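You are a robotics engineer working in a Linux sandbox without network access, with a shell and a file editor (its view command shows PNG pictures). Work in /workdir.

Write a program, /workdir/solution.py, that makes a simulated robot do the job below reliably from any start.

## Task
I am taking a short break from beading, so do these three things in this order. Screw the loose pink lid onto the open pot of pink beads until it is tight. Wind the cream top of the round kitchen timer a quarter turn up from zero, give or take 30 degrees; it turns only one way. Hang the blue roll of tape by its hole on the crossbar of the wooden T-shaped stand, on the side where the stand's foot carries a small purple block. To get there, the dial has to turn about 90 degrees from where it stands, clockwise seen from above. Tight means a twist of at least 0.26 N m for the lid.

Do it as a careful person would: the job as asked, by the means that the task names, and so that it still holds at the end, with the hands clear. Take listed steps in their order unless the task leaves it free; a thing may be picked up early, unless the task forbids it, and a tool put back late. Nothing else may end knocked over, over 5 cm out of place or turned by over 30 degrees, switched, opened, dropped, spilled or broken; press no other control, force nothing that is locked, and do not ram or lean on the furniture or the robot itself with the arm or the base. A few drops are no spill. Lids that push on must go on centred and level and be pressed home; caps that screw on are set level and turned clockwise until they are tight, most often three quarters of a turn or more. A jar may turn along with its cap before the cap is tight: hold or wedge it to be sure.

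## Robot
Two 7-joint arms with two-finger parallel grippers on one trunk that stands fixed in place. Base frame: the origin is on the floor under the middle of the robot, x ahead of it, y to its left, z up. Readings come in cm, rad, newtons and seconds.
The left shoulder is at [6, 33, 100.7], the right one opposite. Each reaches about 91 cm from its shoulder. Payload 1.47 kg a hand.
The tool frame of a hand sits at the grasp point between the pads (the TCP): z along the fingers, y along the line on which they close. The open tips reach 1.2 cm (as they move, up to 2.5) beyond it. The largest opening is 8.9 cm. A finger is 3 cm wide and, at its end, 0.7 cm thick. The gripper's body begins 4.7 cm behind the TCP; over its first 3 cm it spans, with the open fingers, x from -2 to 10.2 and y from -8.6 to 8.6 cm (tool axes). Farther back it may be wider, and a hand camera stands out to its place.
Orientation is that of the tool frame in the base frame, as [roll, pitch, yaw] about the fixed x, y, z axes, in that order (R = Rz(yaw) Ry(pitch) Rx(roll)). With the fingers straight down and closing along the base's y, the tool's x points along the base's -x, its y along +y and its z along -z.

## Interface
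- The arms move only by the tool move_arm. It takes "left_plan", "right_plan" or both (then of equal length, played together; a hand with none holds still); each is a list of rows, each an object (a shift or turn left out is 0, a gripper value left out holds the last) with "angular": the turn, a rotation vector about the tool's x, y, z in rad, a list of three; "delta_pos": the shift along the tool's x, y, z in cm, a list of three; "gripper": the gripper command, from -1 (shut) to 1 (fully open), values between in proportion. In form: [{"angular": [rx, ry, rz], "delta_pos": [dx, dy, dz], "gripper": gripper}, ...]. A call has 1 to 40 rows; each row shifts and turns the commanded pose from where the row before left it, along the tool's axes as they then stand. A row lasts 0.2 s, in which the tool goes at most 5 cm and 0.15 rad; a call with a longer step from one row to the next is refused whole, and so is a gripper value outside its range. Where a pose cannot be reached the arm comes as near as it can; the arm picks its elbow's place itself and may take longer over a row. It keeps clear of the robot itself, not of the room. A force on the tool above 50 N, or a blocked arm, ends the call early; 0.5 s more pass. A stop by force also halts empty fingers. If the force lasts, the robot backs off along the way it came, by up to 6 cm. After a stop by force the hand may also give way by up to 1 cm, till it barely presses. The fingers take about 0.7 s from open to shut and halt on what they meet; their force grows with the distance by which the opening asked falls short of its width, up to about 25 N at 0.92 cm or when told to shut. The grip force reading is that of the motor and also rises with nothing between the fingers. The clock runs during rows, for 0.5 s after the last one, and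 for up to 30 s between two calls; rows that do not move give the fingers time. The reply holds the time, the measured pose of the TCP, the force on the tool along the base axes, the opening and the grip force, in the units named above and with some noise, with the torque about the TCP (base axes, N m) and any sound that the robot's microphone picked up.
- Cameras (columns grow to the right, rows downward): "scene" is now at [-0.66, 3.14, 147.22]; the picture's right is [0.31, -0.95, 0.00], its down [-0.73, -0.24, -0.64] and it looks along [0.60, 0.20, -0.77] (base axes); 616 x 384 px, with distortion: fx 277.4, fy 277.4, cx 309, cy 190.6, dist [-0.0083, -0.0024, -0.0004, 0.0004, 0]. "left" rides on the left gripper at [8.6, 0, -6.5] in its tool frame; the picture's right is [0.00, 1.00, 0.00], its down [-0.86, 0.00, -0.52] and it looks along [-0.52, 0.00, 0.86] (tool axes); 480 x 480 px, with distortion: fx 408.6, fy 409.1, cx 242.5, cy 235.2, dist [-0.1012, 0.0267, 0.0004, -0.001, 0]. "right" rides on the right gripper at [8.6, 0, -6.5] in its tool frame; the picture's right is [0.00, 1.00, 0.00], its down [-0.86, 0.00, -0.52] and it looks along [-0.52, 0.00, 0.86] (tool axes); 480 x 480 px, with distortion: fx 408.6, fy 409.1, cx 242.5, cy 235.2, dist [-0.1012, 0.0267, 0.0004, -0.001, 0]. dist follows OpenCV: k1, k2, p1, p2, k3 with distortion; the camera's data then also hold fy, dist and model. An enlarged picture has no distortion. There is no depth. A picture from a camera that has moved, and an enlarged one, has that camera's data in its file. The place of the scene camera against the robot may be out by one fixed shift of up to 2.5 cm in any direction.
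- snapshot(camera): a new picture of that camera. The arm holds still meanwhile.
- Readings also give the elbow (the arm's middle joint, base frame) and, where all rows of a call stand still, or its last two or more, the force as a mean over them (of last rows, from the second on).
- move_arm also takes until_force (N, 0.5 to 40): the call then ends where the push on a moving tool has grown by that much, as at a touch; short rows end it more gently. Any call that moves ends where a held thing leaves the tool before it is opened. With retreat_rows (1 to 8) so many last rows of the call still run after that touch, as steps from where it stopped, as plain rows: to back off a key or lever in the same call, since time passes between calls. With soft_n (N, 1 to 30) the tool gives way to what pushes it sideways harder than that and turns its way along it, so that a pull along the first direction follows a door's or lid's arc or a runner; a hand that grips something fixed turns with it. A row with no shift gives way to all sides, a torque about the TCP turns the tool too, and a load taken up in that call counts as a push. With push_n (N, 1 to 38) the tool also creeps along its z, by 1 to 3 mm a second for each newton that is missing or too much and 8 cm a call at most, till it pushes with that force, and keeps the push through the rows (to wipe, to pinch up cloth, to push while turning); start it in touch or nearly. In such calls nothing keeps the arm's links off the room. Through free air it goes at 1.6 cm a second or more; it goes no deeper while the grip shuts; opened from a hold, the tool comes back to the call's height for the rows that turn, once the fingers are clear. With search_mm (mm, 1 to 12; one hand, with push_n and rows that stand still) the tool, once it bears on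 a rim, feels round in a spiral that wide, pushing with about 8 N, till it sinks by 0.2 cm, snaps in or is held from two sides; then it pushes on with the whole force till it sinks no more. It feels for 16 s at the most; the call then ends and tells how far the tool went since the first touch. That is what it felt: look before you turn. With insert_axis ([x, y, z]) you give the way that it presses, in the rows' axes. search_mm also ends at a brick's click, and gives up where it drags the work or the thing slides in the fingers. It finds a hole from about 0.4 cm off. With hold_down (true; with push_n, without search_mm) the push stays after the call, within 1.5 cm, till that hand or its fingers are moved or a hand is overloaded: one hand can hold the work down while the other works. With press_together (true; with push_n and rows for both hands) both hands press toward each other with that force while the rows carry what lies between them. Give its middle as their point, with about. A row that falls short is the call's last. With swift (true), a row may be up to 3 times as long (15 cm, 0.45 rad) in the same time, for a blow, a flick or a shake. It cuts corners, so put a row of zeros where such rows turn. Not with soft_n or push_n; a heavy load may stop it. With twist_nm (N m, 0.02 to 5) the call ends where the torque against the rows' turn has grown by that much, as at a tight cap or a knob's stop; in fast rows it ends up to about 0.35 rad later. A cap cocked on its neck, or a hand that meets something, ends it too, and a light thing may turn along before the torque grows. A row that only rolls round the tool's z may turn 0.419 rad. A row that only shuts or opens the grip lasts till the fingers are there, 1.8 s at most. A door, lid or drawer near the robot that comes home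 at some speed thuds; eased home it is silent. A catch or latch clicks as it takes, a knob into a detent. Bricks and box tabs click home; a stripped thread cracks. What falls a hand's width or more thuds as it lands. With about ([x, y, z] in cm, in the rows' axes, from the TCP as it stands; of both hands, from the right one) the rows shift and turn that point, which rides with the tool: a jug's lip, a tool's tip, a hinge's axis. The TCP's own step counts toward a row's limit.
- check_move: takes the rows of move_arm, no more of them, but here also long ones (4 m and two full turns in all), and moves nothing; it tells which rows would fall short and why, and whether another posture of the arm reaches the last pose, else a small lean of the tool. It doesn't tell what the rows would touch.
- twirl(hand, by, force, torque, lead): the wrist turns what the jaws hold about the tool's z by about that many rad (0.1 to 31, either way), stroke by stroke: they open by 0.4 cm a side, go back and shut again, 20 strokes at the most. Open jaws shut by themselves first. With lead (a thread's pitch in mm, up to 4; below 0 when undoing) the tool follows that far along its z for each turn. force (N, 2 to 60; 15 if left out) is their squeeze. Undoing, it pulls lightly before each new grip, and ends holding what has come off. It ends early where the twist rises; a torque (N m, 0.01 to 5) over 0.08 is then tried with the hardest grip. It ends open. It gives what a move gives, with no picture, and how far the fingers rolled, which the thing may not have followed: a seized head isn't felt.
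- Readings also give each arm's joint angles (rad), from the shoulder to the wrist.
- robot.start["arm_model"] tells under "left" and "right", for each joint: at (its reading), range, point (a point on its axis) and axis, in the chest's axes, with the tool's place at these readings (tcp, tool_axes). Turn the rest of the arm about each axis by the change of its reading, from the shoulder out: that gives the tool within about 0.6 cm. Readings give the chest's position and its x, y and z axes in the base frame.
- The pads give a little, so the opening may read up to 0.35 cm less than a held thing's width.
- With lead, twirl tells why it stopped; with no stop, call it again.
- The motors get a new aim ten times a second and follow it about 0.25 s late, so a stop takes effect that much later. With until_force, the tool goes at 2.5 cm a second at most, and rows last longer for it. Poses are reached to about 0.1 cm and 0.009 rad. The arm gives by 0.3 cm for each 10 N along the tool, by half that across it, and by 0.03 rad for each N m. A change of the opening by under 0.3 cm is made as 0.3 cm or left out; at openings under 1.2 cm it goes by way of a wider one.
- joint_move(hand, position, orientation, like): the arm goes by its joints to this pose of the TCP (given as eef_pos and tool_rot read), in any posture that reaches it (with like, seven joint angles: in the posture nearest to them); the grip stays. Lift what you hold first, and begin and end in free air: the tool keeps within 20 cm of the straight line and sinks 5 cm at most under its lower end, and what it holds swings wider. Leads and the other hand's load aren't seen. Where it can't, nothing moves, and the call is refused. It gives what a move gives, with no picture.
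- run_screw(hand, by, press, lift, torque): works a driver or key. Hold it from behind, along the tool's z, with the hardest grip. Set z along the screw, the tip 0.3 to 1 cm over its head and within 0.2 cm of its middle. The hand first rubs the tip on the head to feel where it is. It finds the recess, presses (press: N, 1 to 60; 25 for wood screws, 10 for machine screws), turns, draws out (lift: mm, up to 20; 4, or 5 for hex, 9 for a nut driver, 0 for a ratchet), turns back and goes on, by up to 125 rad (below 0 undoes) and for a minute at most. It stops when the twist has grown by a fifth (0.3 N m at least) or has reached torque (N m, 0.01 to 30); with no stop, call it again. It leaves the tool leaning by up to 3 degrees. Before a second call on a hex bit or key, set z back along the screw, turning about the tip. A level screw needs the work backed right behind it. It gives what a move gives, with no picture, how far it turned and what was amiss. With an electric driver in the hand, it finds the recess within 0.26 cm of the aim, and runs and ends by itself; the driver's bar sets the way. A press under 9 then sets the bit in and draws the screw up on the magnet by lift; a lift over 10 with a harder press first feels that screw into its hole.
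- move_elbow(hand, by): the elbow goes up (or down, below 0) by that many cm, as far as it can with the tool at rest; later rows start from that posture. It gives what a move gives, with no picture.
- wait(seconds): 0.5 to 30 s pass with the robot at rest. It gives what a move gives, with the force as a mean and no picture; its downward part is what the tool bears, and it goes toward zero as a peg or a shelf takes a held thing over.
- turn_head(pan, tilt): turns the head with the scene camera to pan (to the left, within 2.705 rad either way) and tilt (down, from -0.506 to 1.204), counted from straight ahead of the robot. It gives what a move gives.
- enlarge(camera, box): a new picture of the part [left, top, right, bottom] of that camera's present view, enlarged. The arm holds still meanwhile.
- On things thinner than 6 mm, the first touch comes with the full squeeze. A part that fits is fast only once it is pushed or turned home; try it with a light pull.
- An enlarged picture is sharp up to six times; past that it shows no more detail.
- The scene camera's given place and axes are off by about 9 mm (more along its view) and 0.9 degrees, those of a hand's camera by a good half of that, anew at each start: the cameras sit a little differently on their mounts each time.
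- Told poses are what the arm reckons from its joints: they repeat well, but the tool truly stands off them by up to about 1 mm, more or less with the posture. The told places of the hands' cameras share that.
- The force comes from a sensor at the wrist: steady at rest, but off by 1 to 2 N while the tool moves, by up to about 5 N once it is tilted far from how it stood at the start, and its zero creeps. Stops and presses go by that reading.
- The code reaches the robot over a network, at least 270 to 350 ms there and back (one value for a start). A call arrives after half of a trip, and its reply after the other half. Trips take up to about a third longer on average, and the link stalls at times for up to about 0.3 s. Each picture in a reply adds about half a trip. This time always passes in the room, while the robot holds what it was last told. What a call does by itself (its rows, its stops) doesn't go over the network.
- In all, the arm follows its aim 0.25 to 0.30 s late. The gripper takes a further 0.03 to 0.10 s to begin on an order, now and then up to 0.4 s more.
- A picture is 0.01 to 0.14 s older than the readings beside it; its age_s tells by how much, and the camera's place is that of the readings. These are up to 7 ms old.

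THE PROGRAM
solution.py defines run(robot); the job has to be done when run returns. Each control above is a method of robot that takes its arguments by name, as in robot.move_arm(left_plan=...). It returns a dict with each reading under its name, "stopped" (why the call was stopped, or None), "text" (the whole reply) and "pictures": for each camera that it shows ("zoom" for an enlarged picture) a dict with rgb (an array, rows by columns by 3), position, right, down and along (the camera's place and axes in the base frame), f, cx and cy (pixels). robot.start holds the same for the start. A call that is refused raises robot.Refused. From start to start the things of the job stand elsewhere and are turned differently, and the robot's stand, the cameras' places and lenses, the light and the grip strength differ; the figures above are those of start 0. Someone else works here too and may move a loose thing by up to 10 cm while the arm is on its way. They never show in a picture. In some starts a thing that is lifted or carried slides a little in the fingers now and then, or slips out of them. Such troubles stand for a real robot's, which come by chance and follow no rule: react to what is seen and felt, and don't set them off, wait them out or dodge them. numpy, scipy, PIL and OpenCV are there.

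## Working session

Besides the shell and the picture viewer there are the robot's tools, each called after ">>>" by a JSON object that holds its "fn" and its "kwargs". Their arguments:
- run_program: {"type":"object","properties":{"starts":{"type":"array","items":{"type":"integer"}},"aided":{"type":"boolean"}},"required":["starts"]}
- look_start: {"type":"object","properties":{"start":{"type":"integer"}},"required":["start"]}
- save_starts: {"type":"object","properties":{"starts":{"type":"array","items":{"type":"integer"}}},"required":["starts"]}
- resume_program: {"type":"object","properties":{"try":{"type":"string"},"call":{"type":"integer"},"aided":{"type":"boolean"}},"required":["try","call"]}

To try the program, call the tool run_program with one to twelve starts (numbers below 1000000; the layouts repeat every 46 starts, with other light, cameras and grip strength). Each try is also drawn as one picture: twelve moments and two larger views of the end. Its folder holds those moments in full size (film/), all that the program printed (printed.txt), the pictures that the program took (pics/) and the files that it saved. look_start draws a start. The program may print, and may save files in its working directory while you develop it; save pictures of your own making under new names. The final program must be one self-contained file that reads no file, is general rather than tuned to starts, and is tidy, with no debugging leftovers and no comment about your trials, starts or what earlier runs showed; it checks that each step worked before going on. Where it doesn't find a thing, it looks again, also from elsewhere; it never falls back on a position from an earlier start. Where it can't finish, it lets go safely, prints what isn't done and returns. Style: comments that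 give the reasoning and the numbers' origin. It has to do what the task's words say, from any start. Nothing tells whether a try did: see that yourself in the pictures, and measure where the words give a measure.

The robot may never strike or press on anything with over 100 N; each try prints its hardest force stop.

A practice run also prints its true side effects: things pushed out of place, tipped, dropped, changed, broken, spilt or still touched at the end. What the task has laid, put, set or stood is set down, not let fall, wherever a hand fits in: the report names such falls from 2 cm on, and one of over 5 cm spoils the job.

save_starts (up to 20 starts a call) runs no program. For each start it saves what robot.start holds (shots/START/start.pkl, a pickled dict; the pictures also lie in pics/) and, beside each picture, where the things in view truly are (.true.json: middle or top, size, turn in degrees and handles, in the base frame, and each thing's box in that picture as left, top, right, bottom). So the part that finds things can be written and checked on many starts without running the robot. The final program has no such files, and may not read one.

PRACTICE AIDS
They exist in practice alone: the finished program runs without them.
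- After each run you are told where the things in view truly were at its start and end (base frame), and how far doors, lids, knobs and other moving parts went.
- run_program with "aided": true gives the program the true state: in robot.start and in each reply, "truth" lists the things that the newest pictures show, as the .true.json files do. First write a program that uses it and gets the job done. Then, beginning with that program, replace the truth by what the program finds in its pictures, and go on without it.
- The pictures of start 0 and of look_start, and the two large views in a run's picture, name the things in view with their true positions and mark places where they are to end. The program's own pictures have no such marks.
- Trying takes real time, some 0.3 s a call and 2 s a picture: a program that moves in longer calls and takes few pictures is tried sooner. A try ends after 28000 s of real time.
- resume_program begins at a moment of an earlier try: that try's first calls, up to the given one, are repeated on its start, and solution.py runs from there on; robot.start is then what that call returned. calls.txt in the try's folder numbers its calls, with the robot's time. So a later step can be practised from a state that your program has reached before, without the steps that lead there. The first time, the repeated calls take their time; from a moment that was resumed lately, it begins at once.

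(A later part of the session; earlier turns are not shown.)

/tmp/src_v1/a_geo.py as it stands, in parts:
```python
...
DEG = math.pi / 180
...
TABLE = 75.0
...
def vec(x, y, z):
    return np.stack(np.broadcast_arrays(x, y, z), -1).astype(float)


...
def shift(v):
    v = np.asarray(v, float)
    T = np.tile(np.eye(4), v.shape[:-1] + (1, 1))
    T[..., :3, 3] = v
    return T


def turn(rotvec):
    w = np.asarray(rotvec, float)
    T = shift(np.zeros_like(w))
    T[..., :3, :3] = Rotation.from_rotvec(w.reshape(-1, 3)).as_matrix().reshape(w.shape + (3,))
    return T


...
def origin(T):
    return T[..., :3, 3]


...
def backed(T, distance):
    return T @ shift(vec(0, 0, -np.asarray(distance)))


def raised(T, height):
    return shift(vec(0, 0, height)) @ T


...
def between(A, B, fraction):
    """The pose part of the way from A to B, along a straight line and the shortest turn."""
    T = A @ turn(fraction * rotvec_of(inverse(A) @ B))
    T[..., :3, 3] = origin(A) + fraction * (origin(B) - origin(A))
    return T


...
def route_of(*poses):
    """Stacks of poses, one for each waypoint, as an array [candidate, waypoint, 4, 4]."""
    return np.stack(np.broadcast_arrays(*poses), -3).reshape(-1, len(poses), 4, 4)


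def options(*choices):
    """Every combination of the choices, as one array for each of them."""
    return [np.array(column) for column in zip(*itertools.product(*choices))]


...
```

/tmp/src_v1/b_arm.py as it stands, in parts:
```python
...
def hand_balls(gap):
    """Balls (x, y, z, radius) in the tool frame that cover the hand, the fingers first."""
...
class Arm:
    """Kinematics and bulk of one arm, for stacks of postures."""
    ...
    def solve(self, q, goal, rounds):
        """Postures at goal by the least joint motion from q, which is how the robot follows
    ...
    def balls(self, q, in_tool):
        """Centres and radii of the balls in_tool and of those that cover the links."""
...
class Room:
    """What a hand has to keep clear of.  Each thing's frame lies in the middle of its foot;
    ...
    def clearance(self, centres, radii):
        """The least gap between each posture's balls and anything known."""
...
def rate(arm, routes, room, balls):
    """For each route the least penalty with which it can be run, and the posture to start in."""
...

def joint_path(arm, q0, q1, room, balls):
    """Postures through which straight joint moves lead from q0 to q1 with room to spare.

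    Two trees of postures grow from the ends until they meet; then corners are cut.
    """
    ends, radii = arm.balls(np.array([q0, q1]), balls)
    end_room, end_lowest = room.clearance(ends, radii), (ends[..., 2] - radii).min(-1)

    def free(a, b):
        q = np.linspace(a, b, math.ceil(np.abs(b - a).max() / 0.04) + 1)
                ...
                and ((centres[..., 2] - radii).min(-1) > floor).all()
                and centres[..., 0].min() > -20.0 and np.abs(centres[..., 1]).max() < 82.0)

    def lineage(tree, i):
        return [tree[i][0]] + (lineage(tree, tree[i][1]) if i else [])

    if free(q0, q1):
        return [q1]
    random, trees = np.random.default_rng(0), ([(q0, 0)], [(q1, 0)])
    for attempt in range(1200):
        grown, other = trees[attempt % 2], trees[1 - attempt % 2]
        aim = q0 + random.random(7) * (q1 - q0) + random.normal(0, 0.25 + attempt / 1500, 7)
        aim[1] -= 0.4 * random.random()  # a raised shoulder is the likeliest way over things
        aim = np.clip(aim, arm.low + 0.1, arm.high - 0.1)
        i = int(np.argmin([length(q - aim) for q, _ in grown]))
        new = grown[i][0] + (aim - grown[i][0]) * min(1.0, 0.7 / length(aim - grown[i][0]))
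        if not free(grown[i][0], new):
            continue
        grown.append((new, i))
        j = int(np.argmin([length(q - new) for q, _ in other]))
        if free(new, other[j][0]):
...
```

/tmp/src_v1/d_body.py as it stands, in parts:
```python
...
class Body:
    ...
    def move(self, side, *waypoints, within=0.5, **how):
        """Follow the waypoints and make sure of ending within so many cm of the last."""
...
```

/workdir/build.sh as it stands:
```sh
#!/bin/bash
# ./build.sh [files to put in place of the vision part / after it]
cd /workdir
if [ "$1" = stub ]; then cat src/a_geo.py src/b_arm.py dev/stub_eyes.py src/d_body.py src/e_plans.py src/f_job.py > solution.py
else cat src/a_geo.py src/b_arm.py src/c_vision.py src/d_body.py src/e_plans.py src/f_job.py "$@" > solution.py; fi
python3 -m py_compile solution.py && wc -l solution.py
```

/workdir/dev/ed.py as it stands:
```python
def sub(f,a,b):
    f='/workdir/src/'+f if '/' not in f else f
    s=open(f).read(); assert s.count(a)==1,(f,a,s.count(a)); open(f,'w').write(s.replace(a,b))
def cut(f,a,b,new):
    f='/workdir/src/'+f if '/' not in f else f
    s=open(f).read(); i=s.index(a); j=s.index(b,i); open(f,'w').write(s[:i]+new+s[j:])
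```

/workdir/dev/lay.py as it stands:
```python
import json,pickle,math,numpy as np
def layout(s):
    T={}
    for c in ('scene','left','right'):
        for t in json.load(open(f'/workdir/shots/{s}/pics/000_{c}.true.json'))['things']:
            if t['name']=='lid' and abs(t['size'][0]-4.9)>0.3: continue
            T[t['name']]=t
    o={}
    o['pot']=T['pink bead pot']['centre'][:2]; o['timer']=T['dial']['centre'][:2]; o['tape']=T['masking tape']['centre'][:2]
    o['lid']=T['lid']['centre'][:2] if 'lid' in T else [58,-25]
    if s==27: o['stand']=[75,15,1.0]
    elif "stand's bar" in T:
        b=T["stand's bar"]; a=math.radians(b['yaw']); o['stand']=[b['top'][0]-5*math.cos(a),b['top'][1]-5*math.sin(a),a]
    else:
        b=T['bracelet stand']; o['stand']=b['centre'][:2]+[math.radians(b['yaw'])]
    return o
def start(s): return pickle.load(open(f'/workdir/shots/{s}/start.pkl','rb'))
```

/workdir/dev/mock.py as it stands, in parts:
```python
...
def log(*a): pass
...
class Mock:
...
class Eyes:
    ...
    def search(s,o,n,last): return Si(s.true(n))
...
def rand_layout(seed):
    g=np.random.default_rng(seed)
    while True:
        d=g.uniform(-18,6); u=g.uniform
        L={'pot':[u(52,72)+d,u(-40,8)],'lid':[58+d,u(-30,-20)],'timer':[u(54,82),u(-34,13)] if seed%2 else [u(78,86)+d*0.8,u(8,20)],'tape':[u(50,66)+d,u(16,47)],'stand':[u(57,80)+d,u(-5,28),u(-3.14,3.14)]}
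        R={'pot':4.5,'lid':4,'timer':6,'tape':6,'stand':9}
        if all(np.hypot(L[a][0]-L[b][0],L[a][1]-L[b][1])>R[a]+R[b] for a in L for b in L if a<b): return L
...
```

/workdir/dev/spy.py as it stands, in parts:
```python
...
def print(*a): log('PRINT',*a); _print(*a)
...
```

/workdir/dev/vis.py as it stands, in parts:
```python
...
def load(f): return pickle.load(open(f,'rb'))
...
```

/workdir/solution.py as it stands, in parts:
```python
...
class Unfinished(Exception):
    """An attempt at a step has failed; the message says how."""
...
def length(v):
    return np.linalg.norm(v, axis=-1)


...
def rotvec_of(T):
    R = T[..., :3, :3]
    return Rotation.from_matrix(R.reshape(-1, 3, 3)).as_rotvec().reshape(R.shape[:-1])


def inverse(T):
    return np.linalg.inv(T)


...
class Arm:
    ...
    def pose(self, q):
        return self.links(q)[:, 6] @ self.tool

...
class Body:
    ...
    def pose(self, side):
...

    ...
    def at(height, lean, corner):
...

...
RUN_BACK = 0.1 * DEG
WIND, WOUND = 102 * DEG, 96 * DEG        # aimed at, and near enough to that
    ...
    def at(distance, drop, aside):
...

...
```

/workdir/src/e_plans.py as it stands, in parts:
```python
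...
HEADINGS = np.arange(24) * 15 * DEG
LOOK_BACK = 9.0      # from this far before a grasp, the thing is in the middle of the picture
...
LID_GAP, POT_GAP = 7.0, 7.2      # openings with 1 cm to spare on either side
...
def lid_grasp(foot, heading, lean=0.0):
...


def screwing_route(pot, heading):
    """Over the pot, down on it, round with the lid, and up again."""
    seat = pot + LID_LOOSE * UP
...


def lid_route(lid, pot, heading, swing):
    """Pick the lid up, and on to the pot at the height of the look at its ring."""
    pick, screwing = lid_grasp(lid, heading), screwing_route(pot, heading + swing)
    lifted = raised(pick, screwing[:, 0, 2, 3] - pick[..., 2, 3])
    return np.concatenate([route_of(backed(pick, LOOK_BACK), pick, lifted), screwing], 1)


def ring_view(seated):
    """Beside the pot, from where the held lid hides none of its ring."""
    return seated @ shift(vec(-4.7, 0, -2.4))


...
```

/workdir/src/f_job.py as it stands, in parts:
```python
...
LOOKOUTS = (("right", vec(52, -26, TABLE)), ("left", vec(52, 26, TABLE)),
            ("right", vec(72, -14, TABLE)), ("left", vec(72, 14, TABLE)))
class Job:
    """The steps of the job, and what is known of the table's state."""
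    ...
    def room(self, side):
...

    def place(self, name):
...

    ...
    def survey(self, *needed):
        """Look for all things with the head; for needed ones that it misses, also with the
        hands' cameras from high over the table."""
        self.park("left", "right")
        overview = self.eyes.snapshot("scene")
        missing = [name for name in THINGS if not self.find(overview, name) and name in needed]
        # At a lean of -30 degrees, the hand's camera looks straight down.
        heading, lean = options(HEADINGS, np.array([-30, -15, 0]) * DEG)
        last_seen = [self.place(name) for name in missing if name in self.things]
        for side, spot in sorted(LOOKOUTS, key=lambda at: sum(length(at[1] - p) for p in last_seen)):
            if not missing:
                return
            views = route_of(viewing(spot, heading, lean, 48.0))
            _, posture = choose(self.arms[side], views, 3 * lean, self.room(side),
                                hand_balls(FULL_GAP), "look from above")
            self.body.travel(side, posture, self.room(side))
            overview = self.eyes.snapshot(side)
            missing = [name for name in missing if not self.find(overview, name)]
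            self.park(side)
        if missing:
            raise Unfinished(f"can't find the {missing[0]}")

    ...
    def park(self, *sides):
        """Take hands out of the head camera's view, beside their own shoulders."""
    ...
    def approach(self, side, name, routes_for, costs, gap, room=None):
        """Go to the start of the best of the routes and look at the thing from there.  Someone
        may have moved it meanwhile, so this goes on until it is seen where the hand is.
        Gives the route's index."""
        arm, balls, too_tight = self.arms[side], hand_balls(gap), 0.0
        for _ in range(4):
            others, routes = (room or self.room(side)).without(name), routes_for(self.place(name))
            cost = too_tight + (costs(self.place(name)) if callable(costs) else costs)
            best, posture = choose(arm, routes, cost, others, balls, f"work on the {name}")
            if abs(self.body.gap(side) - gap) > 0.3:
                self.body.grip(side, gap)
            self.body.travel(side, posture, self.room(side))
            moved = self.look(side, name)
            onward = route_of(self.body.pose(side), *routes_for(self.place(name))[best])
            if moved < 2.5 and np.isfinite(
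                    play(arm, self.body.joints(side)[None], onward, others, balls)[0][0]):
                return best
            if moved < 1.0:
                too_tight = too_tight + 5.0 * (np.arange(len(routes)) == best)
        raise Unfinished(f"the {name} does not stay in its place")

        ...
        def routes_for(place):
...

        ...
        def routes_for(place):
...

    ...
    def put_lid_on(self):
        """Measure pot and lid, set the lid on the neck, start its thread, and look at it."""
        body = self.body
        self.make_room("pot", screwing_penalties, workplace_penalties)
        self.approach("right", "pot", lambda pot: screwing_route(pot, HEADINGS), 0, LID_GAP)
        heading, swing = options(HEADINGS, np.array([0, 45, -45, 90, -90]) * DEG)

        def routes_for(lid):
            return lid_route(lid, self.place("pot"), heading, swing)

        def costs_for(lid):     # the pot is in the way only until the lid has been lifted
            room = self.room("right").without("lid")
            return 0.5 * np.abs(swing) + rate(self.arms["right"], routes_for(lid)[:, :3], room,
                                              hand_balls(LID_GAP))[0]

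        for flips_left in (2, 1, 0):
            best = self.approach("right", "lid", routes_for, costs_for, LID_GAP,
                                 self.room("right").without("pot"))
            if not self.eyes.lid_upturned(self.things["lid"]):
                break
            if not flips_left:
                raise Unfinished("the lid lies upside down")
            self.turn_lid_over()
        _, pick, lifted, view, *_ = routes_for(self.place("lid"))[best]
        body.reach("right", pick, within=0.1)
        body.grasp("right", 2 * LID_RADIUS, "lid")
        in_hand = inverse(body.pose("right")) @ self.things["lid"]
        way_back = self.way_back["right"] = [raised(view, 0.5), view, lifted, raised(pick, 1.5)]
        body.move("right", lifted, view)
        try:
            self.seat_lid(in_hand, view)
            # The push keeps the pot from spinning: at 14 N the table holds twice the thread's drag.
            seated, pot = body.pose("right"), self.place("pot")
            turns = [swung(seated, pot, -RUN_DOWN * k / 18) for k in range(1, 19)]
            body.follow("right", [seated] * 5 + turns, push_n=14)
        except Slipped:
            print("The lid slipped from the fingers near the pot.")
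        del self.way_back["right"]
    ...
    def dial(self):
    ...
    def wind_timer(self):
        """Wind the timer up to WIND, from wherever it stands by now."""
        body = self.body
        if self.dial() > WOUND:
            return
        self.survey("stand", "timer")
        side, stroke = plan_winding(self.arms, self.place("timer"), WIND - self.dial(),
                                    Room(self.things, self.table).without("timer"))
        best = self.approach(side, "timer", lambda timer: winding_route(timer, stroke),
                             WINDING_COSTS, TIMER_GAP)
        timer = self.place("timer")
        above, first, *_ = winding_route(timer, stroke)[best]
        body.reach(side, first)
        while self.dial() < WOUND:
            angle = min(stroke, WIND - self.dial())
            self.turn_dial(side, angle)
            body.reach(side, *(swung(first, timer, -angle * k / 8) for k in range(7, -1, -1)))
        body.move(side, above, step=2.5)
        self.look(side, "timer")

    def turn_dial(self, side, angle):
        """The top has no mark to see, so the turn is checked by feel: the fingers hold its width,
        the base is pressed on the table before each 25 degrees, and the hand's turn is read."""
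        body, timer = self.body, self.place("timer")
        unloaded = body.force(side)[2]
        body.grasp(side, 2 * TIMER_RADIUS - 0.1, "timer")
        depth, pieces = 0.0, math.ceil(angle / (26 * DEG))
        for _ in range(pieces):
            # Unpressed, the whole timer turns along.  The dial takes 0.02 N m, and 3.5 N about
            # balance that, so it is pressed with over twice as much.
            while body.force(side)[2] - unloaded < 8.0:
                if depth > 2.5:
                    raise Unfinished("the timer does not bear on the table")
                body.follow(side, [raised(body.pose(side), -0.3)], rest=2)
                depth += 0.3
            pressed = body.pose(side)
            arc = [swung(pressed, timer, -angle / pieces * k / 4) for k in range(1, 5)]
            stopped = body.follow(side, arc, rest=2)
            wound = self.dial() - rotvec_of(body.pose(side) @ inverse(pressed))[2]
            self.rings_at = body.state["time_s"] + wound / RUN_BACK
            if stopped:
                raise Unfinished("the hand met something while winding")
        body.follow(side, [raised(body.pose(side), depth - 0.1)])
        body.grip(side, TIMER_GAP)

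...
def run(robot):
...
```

View /tmp/a.png

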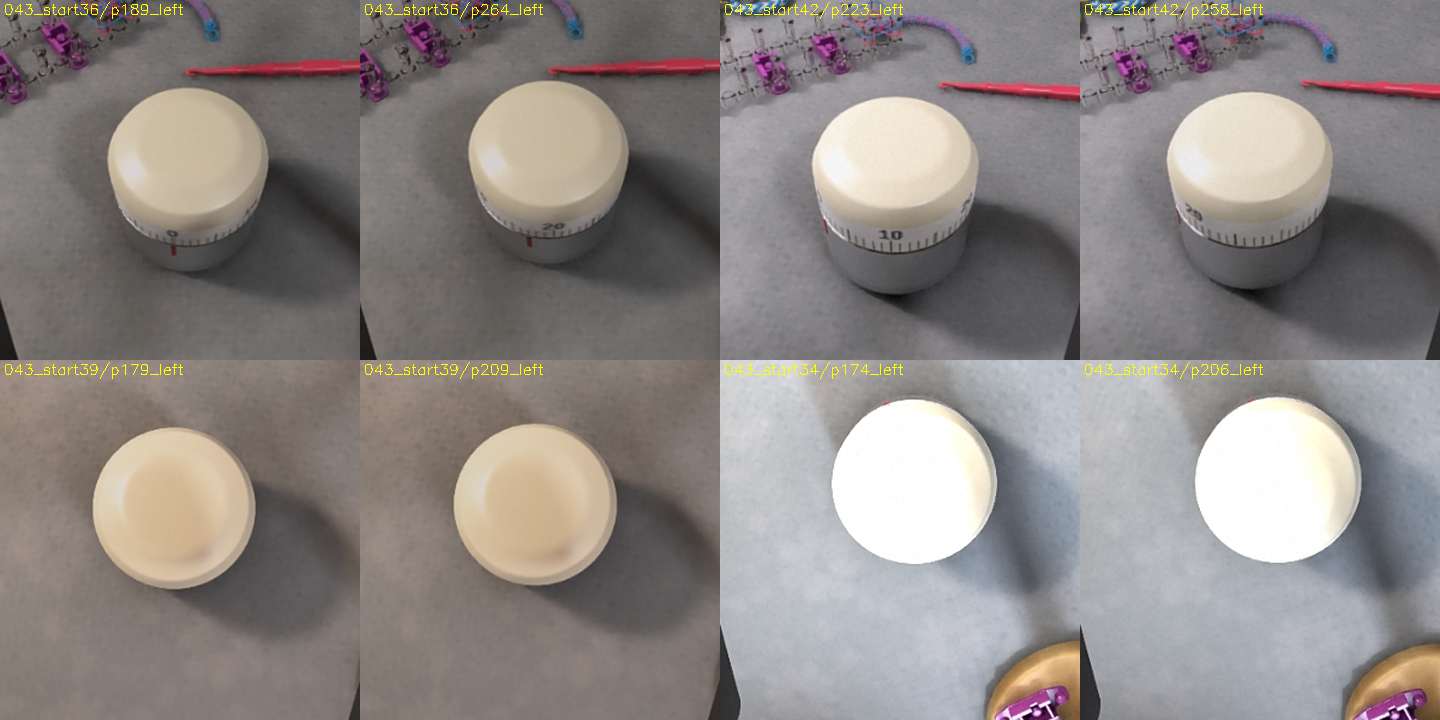

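```bash
cd /workdir; python3 - <<'E'
import sys; sys.path.insert(0,'dev')
from ed import *
f='f_job.py'
sub(f,'''        """The top has no mark to see, so the turn is checked by feel: the fingers hold its width,
        the base is pressed on the table before each 25 degrees, and the hand's turn is read."""''',
'''        """The scale's pointer often faces away, so the turn is checked by feel: the fingers hold
        the top's width, the base is pressed down before each 25 degrees, and the turn is read."""''')
sub(f,'''            wound = self.dial() - rotvec_of(body.pose(side) @ inverse(pressed))[2]
            self.rings_at = body.state["time_s"] + wound / RUN_BACK
            if stopped:
                raise Unfinished("the hand met something while winding")
''','''            turned = -rotvec_of(body.pose(side) @ inverse(pressed))[2]
            self.rings_at = body.state["time_s"] + (self.dial() + turned) / RUN_BACK
            if stopped or turned < angle / pieces / 2:
                raise Unfinished("the hand did not get round while winding")
''')
sub(f,'''        last_seen = [self.place(name) for name in missing if name in self.things]
        for side, spot in sorted(LOOKOUTS, key=lambda at: sum(length(at[1] - p) for p in last_seen)):
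''','''        last_seen = [self.place(name) for name in missing if name in self.things]
        nearest_first = sorted(LOOKOUTS, key=lambda at: sum(length(at[1] - p) for p in last_seen))
        for side, spot in nearest_first:
''')
sub(f,'''            if moved < 1.0:
                too_tight''','''            if moved < 1.0:      # then it was the route that left too little room: try another
                too_tight''')
sub(f,'''        """Wind the timer up to WIND, from wherever it stands by now."""''','''        """Wind the timer up to WIND from where it stands by now, swinging back between strokes."""''')
E
./build.sh; awk 'length>100{print FILENAME": "FNR": "length}' src/*.py; python3 -m pyflakes solution.py 2>&1 | head; cat /tmp/stress/m3.txt | cut -c1-400; md5sum solution.py; cp solution.py /tmp/solution_v2.py
```

```text
2052 solution.py
python3.13: No module named pyflakes
162 153s jm65 cpu21 [] While trying to screw the lid tight: found no way to work on the lid.|Not done: screw the lid tight, wind the timer, hang up the tape. [] {'pot': [56.5, 7.4], 'lid': [59.1, -29.5], 'timer': [82.1, 13.9], 'tape': [57.2, 28.0], 'stand': [64.8, -3.6, -2.8]}
163 251s jm46 cpu66 [] While trying to hang up the tape: found no way to bring the tape to the bar.|Not done: hang up the tape. [] {'pot': [61.2, 3.4], 'lid': [63.2, -20.6], 'timer': [78.3, -14.2], 'tape': [69.5, 39.7], 'stand': [81.7, 10.0, -0.5]}
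8f2c7a8360342ab1ad1cdd4b68e602a1  solution.py
```

```bash
cd /workdir; nohup python3 dev/mock.py "range(360,560)" q > /tmp/stress/m4.txt 2>&1 & sleep 570; cat /tmp/stress/m*.txt | cut -c1-330
```

```text
162 153s jm65 cpu21 [] While trying to screw the lid tight: found no way to work on the lid.|Not done: screw the lid tight, wind the timer, hang up the tape. [] {'pot': [56.5, 7.4], 'lid': [59.1, -29.5], 'timer': [82.1, 13.9], 'tape': [57.2, 28.0], 'stand': [64.8, -3.6, -2.8]}
163 251s jm46 cpu66 [] While trying to hang up the tape: found no way to bring the tape to the bar.|Not done: hang up the tape. [] {'pot': [61.2, 3.4], 'lid': [63.2, -20.6], 'timer': [78.3, -14.2], 'tape': [69.5, 39.7], 'stand': [81.7, 10.0, -0.5]}
170 109s jm20 cpu34 [[56.0, 5.0], [52.0, -1.0]] While trying to screw the lid tight: found no free way for the arm.|Not done: screw the lid tight, wind the timer, hang up the tape. [] {'pot': [55.8, 5.4], 'lid': [47.4, -23.9], 'timer': [76.5, 10.8], 'tape': [51.3, 37.6], 'stand': [56.8, 22.8, -1.8]}
```

```bash
sleep 575; echo
```

```text
(no output)
```

```bash
sleep 575; echo
```

```text
(no output)
```

```bash
sleep 575; cat /tmp/stress/m*.txt | sed 's/While trying to //g; s/|Not done[^[]*//' | cut -c1-300
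```

```text
162 153s jm65 cpu21 [] screw the lid tight: found no way to work on the lid.[] {'pot': [56.5, 7.4], 'lid': [59.1, -29.5], 'timer': [82.1, 13.9], 'tape': [57.2, 28.0], 'stand': [64.8, -3.6, -2.8]}
163 251s jm46 cpu66 [] hang up the tape: found no way to bring the tape to the bar.[] {'pot': [61.2, 3.4], 'lid': [63.2, -20.6], 'timer': [78.3, -14.2], 'tape': [69.5, 39.7], 'stand': [81.7, 10.0, -0.5]}
170 109s jm20 cpu34 [[56.0, 5.0], [52.0, -1.0]] screw the lid tight: found no free way for the arm.[] {'pot': [55.8, 5.4], 'lid': [47.4, -23.9], 'timer': [76.5, 10.8], 'tape': [51.3, 37.6], 'stand': [56.8, 22.8, -1.8]}
212 217s jm31 cpu19 [] wind the timer: found no free way for the arm.|All is done. ['over 0.0', 'lift 2.5 n3 high 3 t5'] {'pot': [51.3, -11.7], 'lid': [45.3, -25.2], 'timer': [72.3, 10.7], 'tape': [43.0, 45.3], 'stand': [56.5, 1.5, -2.6]}
218 148s jm23 cpu39 [] wind the timer: found no way to work on the timer.[] {'pot': [60.8, -9.9], 'lid': [62.6, -20.4], 'timer': [84.3, 11.2], 'tape': [60.2, 30.8], 'stand': [71.1, 19.2, 1.4]}
236 336s jm71 cpu52 [[72.0, -39.0], [65.0, -29.0]] hang up the tape: found no way to bring the tape to the bar.[] {'pot': [72.0, -39.5], 'lid': [62.5, -23.3], 'timer': [88.5, 18.5], 'tape': [70.2, 23.6], 'stand': [81.9, -5.0, 0.2]}
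424 284s jm62 cpu50 [] hang up the tape: found no way to bring the tape to the bar.[] {'pot': [63.7, -18.7], 'lid': [54.2, -21.8], 'timer': [76.9, 15.8], 'tape': [54.8, 25.6], 'stand': [74.7, -0.2, -0.5]}
448 189s jm30 cpu53 [[70.0, -6.0], [60.0, -6.0]] wind the timer: found no way to work on the timer.[] {'pot': [70.4, -5.8], 'lid': [58.7, -25.4], 'timer': [86.4, 9.8], 'tape': [60.7, 43.1], 'stand': [63.5, 17.1, -2.3]}
```

```bash
cd /workdir; cat > /tmp/t4.py <<'E'
import glob,pickle,numpy as np,collections
seen=set(); out=[]; n=0
for d in sorted(glob.glob('/workdir/runs/0[2-4]*_start*')):
    s=int(d.split('start')[1]); fs=sorted(glob.glob(d+'/p*_*.pkl'))
    if len(fs)<40 or s in seen: continue
    seen.add(s); n+=1; last={}
    for f in fs[::3]:
        try: T=pickle.load(open(f,'rb'))['now']
        except Exception: continue
        for k in ('dial',"stand's bar",'masking tape'):
            if k in T:
                p=np.array(T[k].get('centre',T[k].get('top')))
                if k in last and p[2]<94 and abs(p[2]-last[k][2])<0.2 and np.linalg.norm(p-last[k])>2.5: out.append((k,s,last[k][:2].round().tolist(),(p-last[k])[:2].round().tolist()))
                last[k]=p
print(n)
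for k in ('dial',"stand's bar",'masking tape'): print(k,[o[1:] for o in out if o[0]==k])
E
python3 /tmp/t4.py
```

```text
65
dial []
stand's bar []
masking tape [(13, [57.0, 23.0], [5.0, -7.0]), (15, [48.0, 25.0], [8.0, -2.0]), (15, [57.0, 23.0], [7.0, 1.0]), (15, [64.0, 24.0], [-1.0, 5.0]), (107, [48.0, 25.0], [3.0, -7.0]), (18, [66.0, 43.0], [-5.0, -5.0]), (23, [59.0, 42.0], [9.0, 3.0]), (26, [62.0, 26.0], [5.0, 3.0]), (29, [56.0, 33.0], [-3.0, -5.0]), (33, [63.0, 30.0], [5.0, 3.0]), (49, [34.0, 32.0], [-3.0, -10.0]), (59, [57.0, 23.0], [9.0, 3.0]), (161, [59.0, 42.0], [-3.0, -9.0]), (164, [62.0, 26.0], [4.0, -5.0]), (122, [60.0, 23.0], [6.0, -7.0])]
```

```bash
cd /workdir; pkill -f mock.py; cat > /tmp/t4.py <<'E'
import glob,pickle,numpy as np,collections,os,re
seen=set(); out=[]; n=0
for d in sorted(glob.glob('/workdir/runs/0[2-4]*_start*')):
    s=int(d.split('start')[1]); fs=sorted(glob.glob(d+'/p*_*.pkl'))
    if len(fs)<40 or s in seen or not os.path.exists(d+'/log.txt'): continue
    seen.add(s); n+=1; last={}; stop=999
    for l in open(d+'/log.txt'):
        m=re.search(r'see (\d+)',l)
        if m: stop=int(m[1])
        if 'grasp' in l: break
    for f in fs:
        if int(f.split('/p')[-1][:3])>stop: break
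        T=pickle.load(open(f,'rb'))['now']
        for k in ('pink bead pot','lid'):
            if k in T:
                p=np.array(T[k]['centre'])
                if k in last and np.linalg.norm(p-last[k])>2.5: out.append((k,s,last[k][:2].round().tolist(),(p-last[k])[:2].round().tolist()))
                last[k]=p
print(n)
for k in ('pink bead pot','lid'): print(k,[o[1:] for o in out if o[0]==k])
E
python3 /tmp/t4.py; cat > /tmp/t5.py <<'E'
import sys; sys.argv=['x']
exec(open('/workdir/dev/mock.py').read().split("if __name__")[0])
import traceback
_jp=joint_path
def joint_path(arm,q0,q1,room,balls):
    try: return _jp(arm,q0,q1,room,balls)
    except Unfinished:
        st=traceback.extract_stack(); e,r=arm.balls(np.array([q0,q1]),balls)
        print([f.name for f in st[-5:-1]],q0.round(2),q1.round(2),room.clearance(e,r).round(1),origin(arm.pose(np.array([q0,q1]))).round()); raise SystemExit
for s in (170,212):
  try:
    L=rand_layout(s); W={k:shift([*v[:2],TABLE]) for k,v in L.items()}; W['stand']=W['stand']@turn([0,0,L['stand'][2]])
    run(Mock(lay.start(s%20),W))
  except SystemExit: pass
E
python3 /tmp/t5.py
```

```text
65
pink bead pot []
lid [(27, [63.0, -25.0], [52.0, -20.0]), (27, [115.0, -44.0], [-52.0, 20.0]), (42, [63.0, -20.0], [52.0, -20.0]), (42, [115.0, -40.0], [-52.0, 20.0])]
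['close_pot', 'tighten_lid', 'approach', 'travel'] [-0.4  -0.51 -0.44  2.02 -0.21  1.58 -2.  ] [ 0.57  0.32 -0.42  2.39  1.83  1.15 -2.63] [4.9 3. ] [[ 24.  62. 112.]
 [ 50.   8.  85.]]
The lid is tight: it bore 0.40 N m.
['wind_timer', 'survey', 'park', 'travel'] [ 0.42  0.29  0.51  2.44 -2.57  0.85  2.76] [-0.4  -0.51 -0.44  2.02 -0.21  1.58  2.  ] [3.1 4.9] [[ 43.  -7.  85.]
 [ 24.  62. 112.]]
```

```bash
cd /workdir; python3 - <<'E'
import sys; sys.path.insert(0,'dev')
from ed import *
f='e_plans.py'
cut(f,'def lid_route(','def ring_view','''def lid_route(lid, pot, heading, swing, detour):
    """Pick the lid up, and on to the pot at the height of the look at its ring: straight, or
    by a detour toward the robot where the stand is in the way."""
    pick, screwing = lid_grasp(lid, heading), screwing_route(pot, heading + swing)
    lifted = raised(pick, screwing[:, 0, 2, 3] - pick[..., 2, 3])
    midway = shift(vec(-detour, 0, 0)) @ between(lifted, screwing[:, 0], 0.5)
    return np.concatenate([route_of(backed(pick, LOOK_BACK), pick, lifted, midway), screwing], 1)


''')
f='f_job.py'
sub(f,'''        heading, swing = options(HEADINGS, np.array([0, 45, -45, 90, -90]) * DEG)
''','''        heading, swing, detour = options(HEADINGS, np.array([0, 45, -45, 90, -90]) * DEG, (0, 15))
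''')
sub(f,'lid_route(lid, self.place("pot"), heading, swing)','lid_route(lid, self.place("pot"), heading, swing, detour)')
sub(f,'''            return 0.5 * np.abs(swing) + rate(self.arms["right"], routes_for(lid)[:, :3], room,
                                              hand_balls(LID_GAP))[0]
''','''            picking, _ = rate(self.arms["right"], routes_for(lid)[:, :3], room, hand_balls(LID_GAP))
            return picking + 0.5 * np.abs(swing) + 0.3 * detour
''')
sub(f,'_, pick, lifted, view, *_ = routes_for','_, pick, lifted, midway, view, *_ = routes_for')
sub(f,'''        way_back = self.way_back["right"] = [raised(view, 0.5), view, lifted, raised(pick, 1.5)]
        body.move("right", lifted, view)
''','''        way_back = [raised(view, 0.5), view, midway, lifted, raised(pick, 1.5)]
        self.way_back["right"] = way_back
        body.move("right", lifted, midway, view)
''')
f='b_arm.py'
sub(f,'''def joint_path(arm, q0, q1, room, balls):
''','''RANDOM = np.random.default_rng(0)     # one stream, so that a second search tries other postures


def joint_path(arm, q0, q1, room, balls):
''')
sub(f,'''    random, trees = np.random.default_rng(0), ([(q0, 0)], [(q1, 0)])
''','''    trees = [(q0, 0)], [(q1, 0)]
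''')
sub(f,'q0 + random.random(7) * (q1 - q0) + random.normal','q0 + RANDOM.random(7) * (q1 - q0) + RANDOM.normal')
sub(f,'0.4 * random.random()','0.4 * RANDOM.random()')
E
python3 dev/mock.py "[162,170,212]" | cut -c1-300
```

```text
162 80s jm18 cpu23 [] While trying to screw the lid tight: found no way to work on the pot.|Not done: screw the lid tight, wind the timer, hang up the tape. [] {'pot': [56.5, 7.4], 'lid': [59.1, -29.5], 'timer': [82.1, 13.9], 'tape': [57.2, 28.0], 'stand': [64.8, -3.6, -2.8]}
170 261s jm40 cpu29 [[56.0, 5.0], [52.0, -1.0]] All is done. ['over -0.0', 'lift 8.0 n4 high 27 t10'] 
212 215s jm30 cpu29 [] While trying to screw the lid tight: found no free way for the arm.|While trying to wind the timer: found no free way for the arm.|All is done. ['over 0.0', 'lift 2.5 n3 high 3 t6'] {'pot': [51.3, -11.7], 'lid': [45.3, -25.2], 'timer': [72.3, 10.7], 'tape': [43.0, 45.3], 'stan
```

```bash
cd /workdir; cat > /tmp/t5.py <<'E'
import sys,pickle; A=sys.argv; sys.argv=['x']
exec(open('/workdir/dev/mock.py').read().split("if __name__")[0])
_jp=joint_path; Q=[]
def joint_path(arm,q0,q1,room,balls):
    t=time.time(); ok=False
    try: r=_jp(arm,q0,q1,room,balls); ok=True; return r
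    finally:
        if time.time()-t>0.25: Q.append((s,round(time.time()-t,1),ok,'left' if arm.shoulder[1]>0 else 'right',q0,q1,dict(room.things),room.other_arm,room.doubt,balls))
Job.hang_tape=lambda s: s.park('left','right')
for s in eval(A[1]):
    L=lay.layout(s) if s<46 else rand_layout(s)
    W={k:shift([*v[:2],TABLE]) for k,v in L.items()}; W['stand']=W['stand']@turn([0,0,L['stand'][2]])
    with contextlib.redirect_stdout(io.StringIO()): run(Mock(lay.start(s%20),W))
    pickle.dump(Q,open(A[2],'wb'))
print([q[:3] for q in Q])
E
(timeout 560 python3 /tmp/t5.py "[170,212]+list(range(0,46,2))" /tmp/q1.pkl &) ; timeout 560 python3 /tmp/t5.py "range(1,46,2)" /tmp/q2.pkl; sleep 45
```

```text
[(13, 0.3, True), (19, 0.4, True)]
[(170, 3.1, False), (170, 0.8, True), (170, 3.4, False), (212, 1.0, True), (212, 3.0, False), (14, 0.3, True), (14, 0.8, True), (24, 0.3, True)]
```

```bash
cd /workdir; cat > /tmp/t6.py <<'E'
import sys,pickle; sys.argv=['x']
exec(open('/workdir/dev/mock.py').read().split("if __name__")[0])
Q=pickle.load(open('/tmp/q1.pkl','rb'))+pickle.load(open('/tmp/q2.pkl','rb'))
for s,t0,ok,side,q0,q1,things,other,doubt,balls in Q:
    arm=Arm(lay.start(s%20),side); out=[]
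    for k in range(4):
        t=time.time()
        try: p=joint_path(arm,q0,q1,Room(things,None,other,doubt),balls); out.append('%d:%.1f'%(len(p),time.time()-t))
        except Unfinished: out.append('X')
    print(s,ok,out)
E
python3 /tmp/t6.py; python3 - <<'E'
import sys; sys.path.insert(0,'/workdir/dev')
from ed import *
sub('b_arm.py','''    trees = [(q0, 0)], [(q1, 0)]
''','''    trees = [(q0, 0)], [(q1, 0)]
    for tree, q in zip(trees, (q0, q1)):     # from among things, the way leads up or back at first
        ways_out = shift(vec(*options((0, -10), (-10, 0, 10), (4, 12)))) @ arm.pose(q[None])
        tree += [(out, 0) for out in arm.solve(np.tile(q, (12, 1)), ways_out, 8)[0] if free(q, out)]
''')
E
echo; python3 /tmp/t6.py
```

```text
170 False ['X', '2:0.8', '2:2.3', 'X']
170 True ['2:3.2', '2:0.7', '2:2.5', '2:1.0']
170 False ['2:0.4', 'X', 'X', '2:1.3']
212 True ['X', 'X', 'X', 'X']
212 False ['X', '3:1.8', '3:1.9', '2:2.0']
14 True ['2:0.6', '2:0.4', '3:0.8', '3:0.3']
14 True ['2:0.3', '2:0.4', '2:0.7', '2:0.0']
24 True ['2:0.0', '2:0.0', '2:0.1', '2:0.1']
13 True ['2:0.1', '2:0.8', '2:0.3', '2:0.1']
19 True ['2:0.4', '2:0.1', '2:0.3', '2:0.1']

170 False ['X', '2:0.9', '2:2.6', 'X']
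170 True ['2:3.5', '2:0.9', '2:2.8', '2:1.1']
170 False ['2:0.5', '2:3.7', '2:2.9', 'X']
212 True ['3:0.6', '3:1.1', '4:1.2', '3:1.2']
212 False ['4:0.3', '3:0.3', '3:0.2', '3:0.1']
14 True ['2:0.3', '2:0.6', '3:0.5', '2:0.3']
14 True ['2:0.1', '2:0.1', '2:0.1', '2:0.1']
24 True ['2:0.1', '2:0.1', '2:0.1', '2:0.1']
13 True ['2:0.2', '2:0.3', '2:0.3', '2:0.3']
19 True ['2:0.1', '3:0.1', '2:0.1', '3:0.1']
```

```bash
cd /workdir; cat > /tmp/t7.py <<'E'
import sys; sys.argv=['x']
exec(open('/workdir/dev/mock.py').read().split("if __name__")[0])
_c=choose
def choose(arm,routes,costs,room,balls,what):
    try: return _c(arm,routes,costs,room,balls,what)
    except Unfinished:
        print([f.name for f in traceback.extract_stack()[-5:-1]],origin(routes[0]).round(),np.min(costs)); raise SystemExit
s=162;L=rand_layout(s); W={k:shift([*v[:2],TABLE]) for k,v in L.items()}; W['stand']=W['stand']@turn([0,0,L['stand'][2]])
run(Mock(lay.start(s%20),W))
E
python3 /tmp/t7.py
```

```text
['tighten_lid', 'make_room', 'move_thing', 'approach'] [[ 57.   7.  88.]
 [ 57.   7.  79.]
 [ 57.   7.  81.]
 [ 55. -18.  81.]
 [ 55. -18.  79.]
 [ 55. -18.  88.]] 0.0
```

```bash
cd /workdir; ./build.sh; awk 'length>100{print FILENAME": "FNR": "length}' src/*.py; timeout 400 python3 dev/mock.py "[2,14,29,36,42,45]" q; md5sum solution.py; cp solution.py /tmp/solution_v2.py
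```

```text
2061 solution.py
d67471d699b7b8e06bea61c91ef6fcea  solution.py
```

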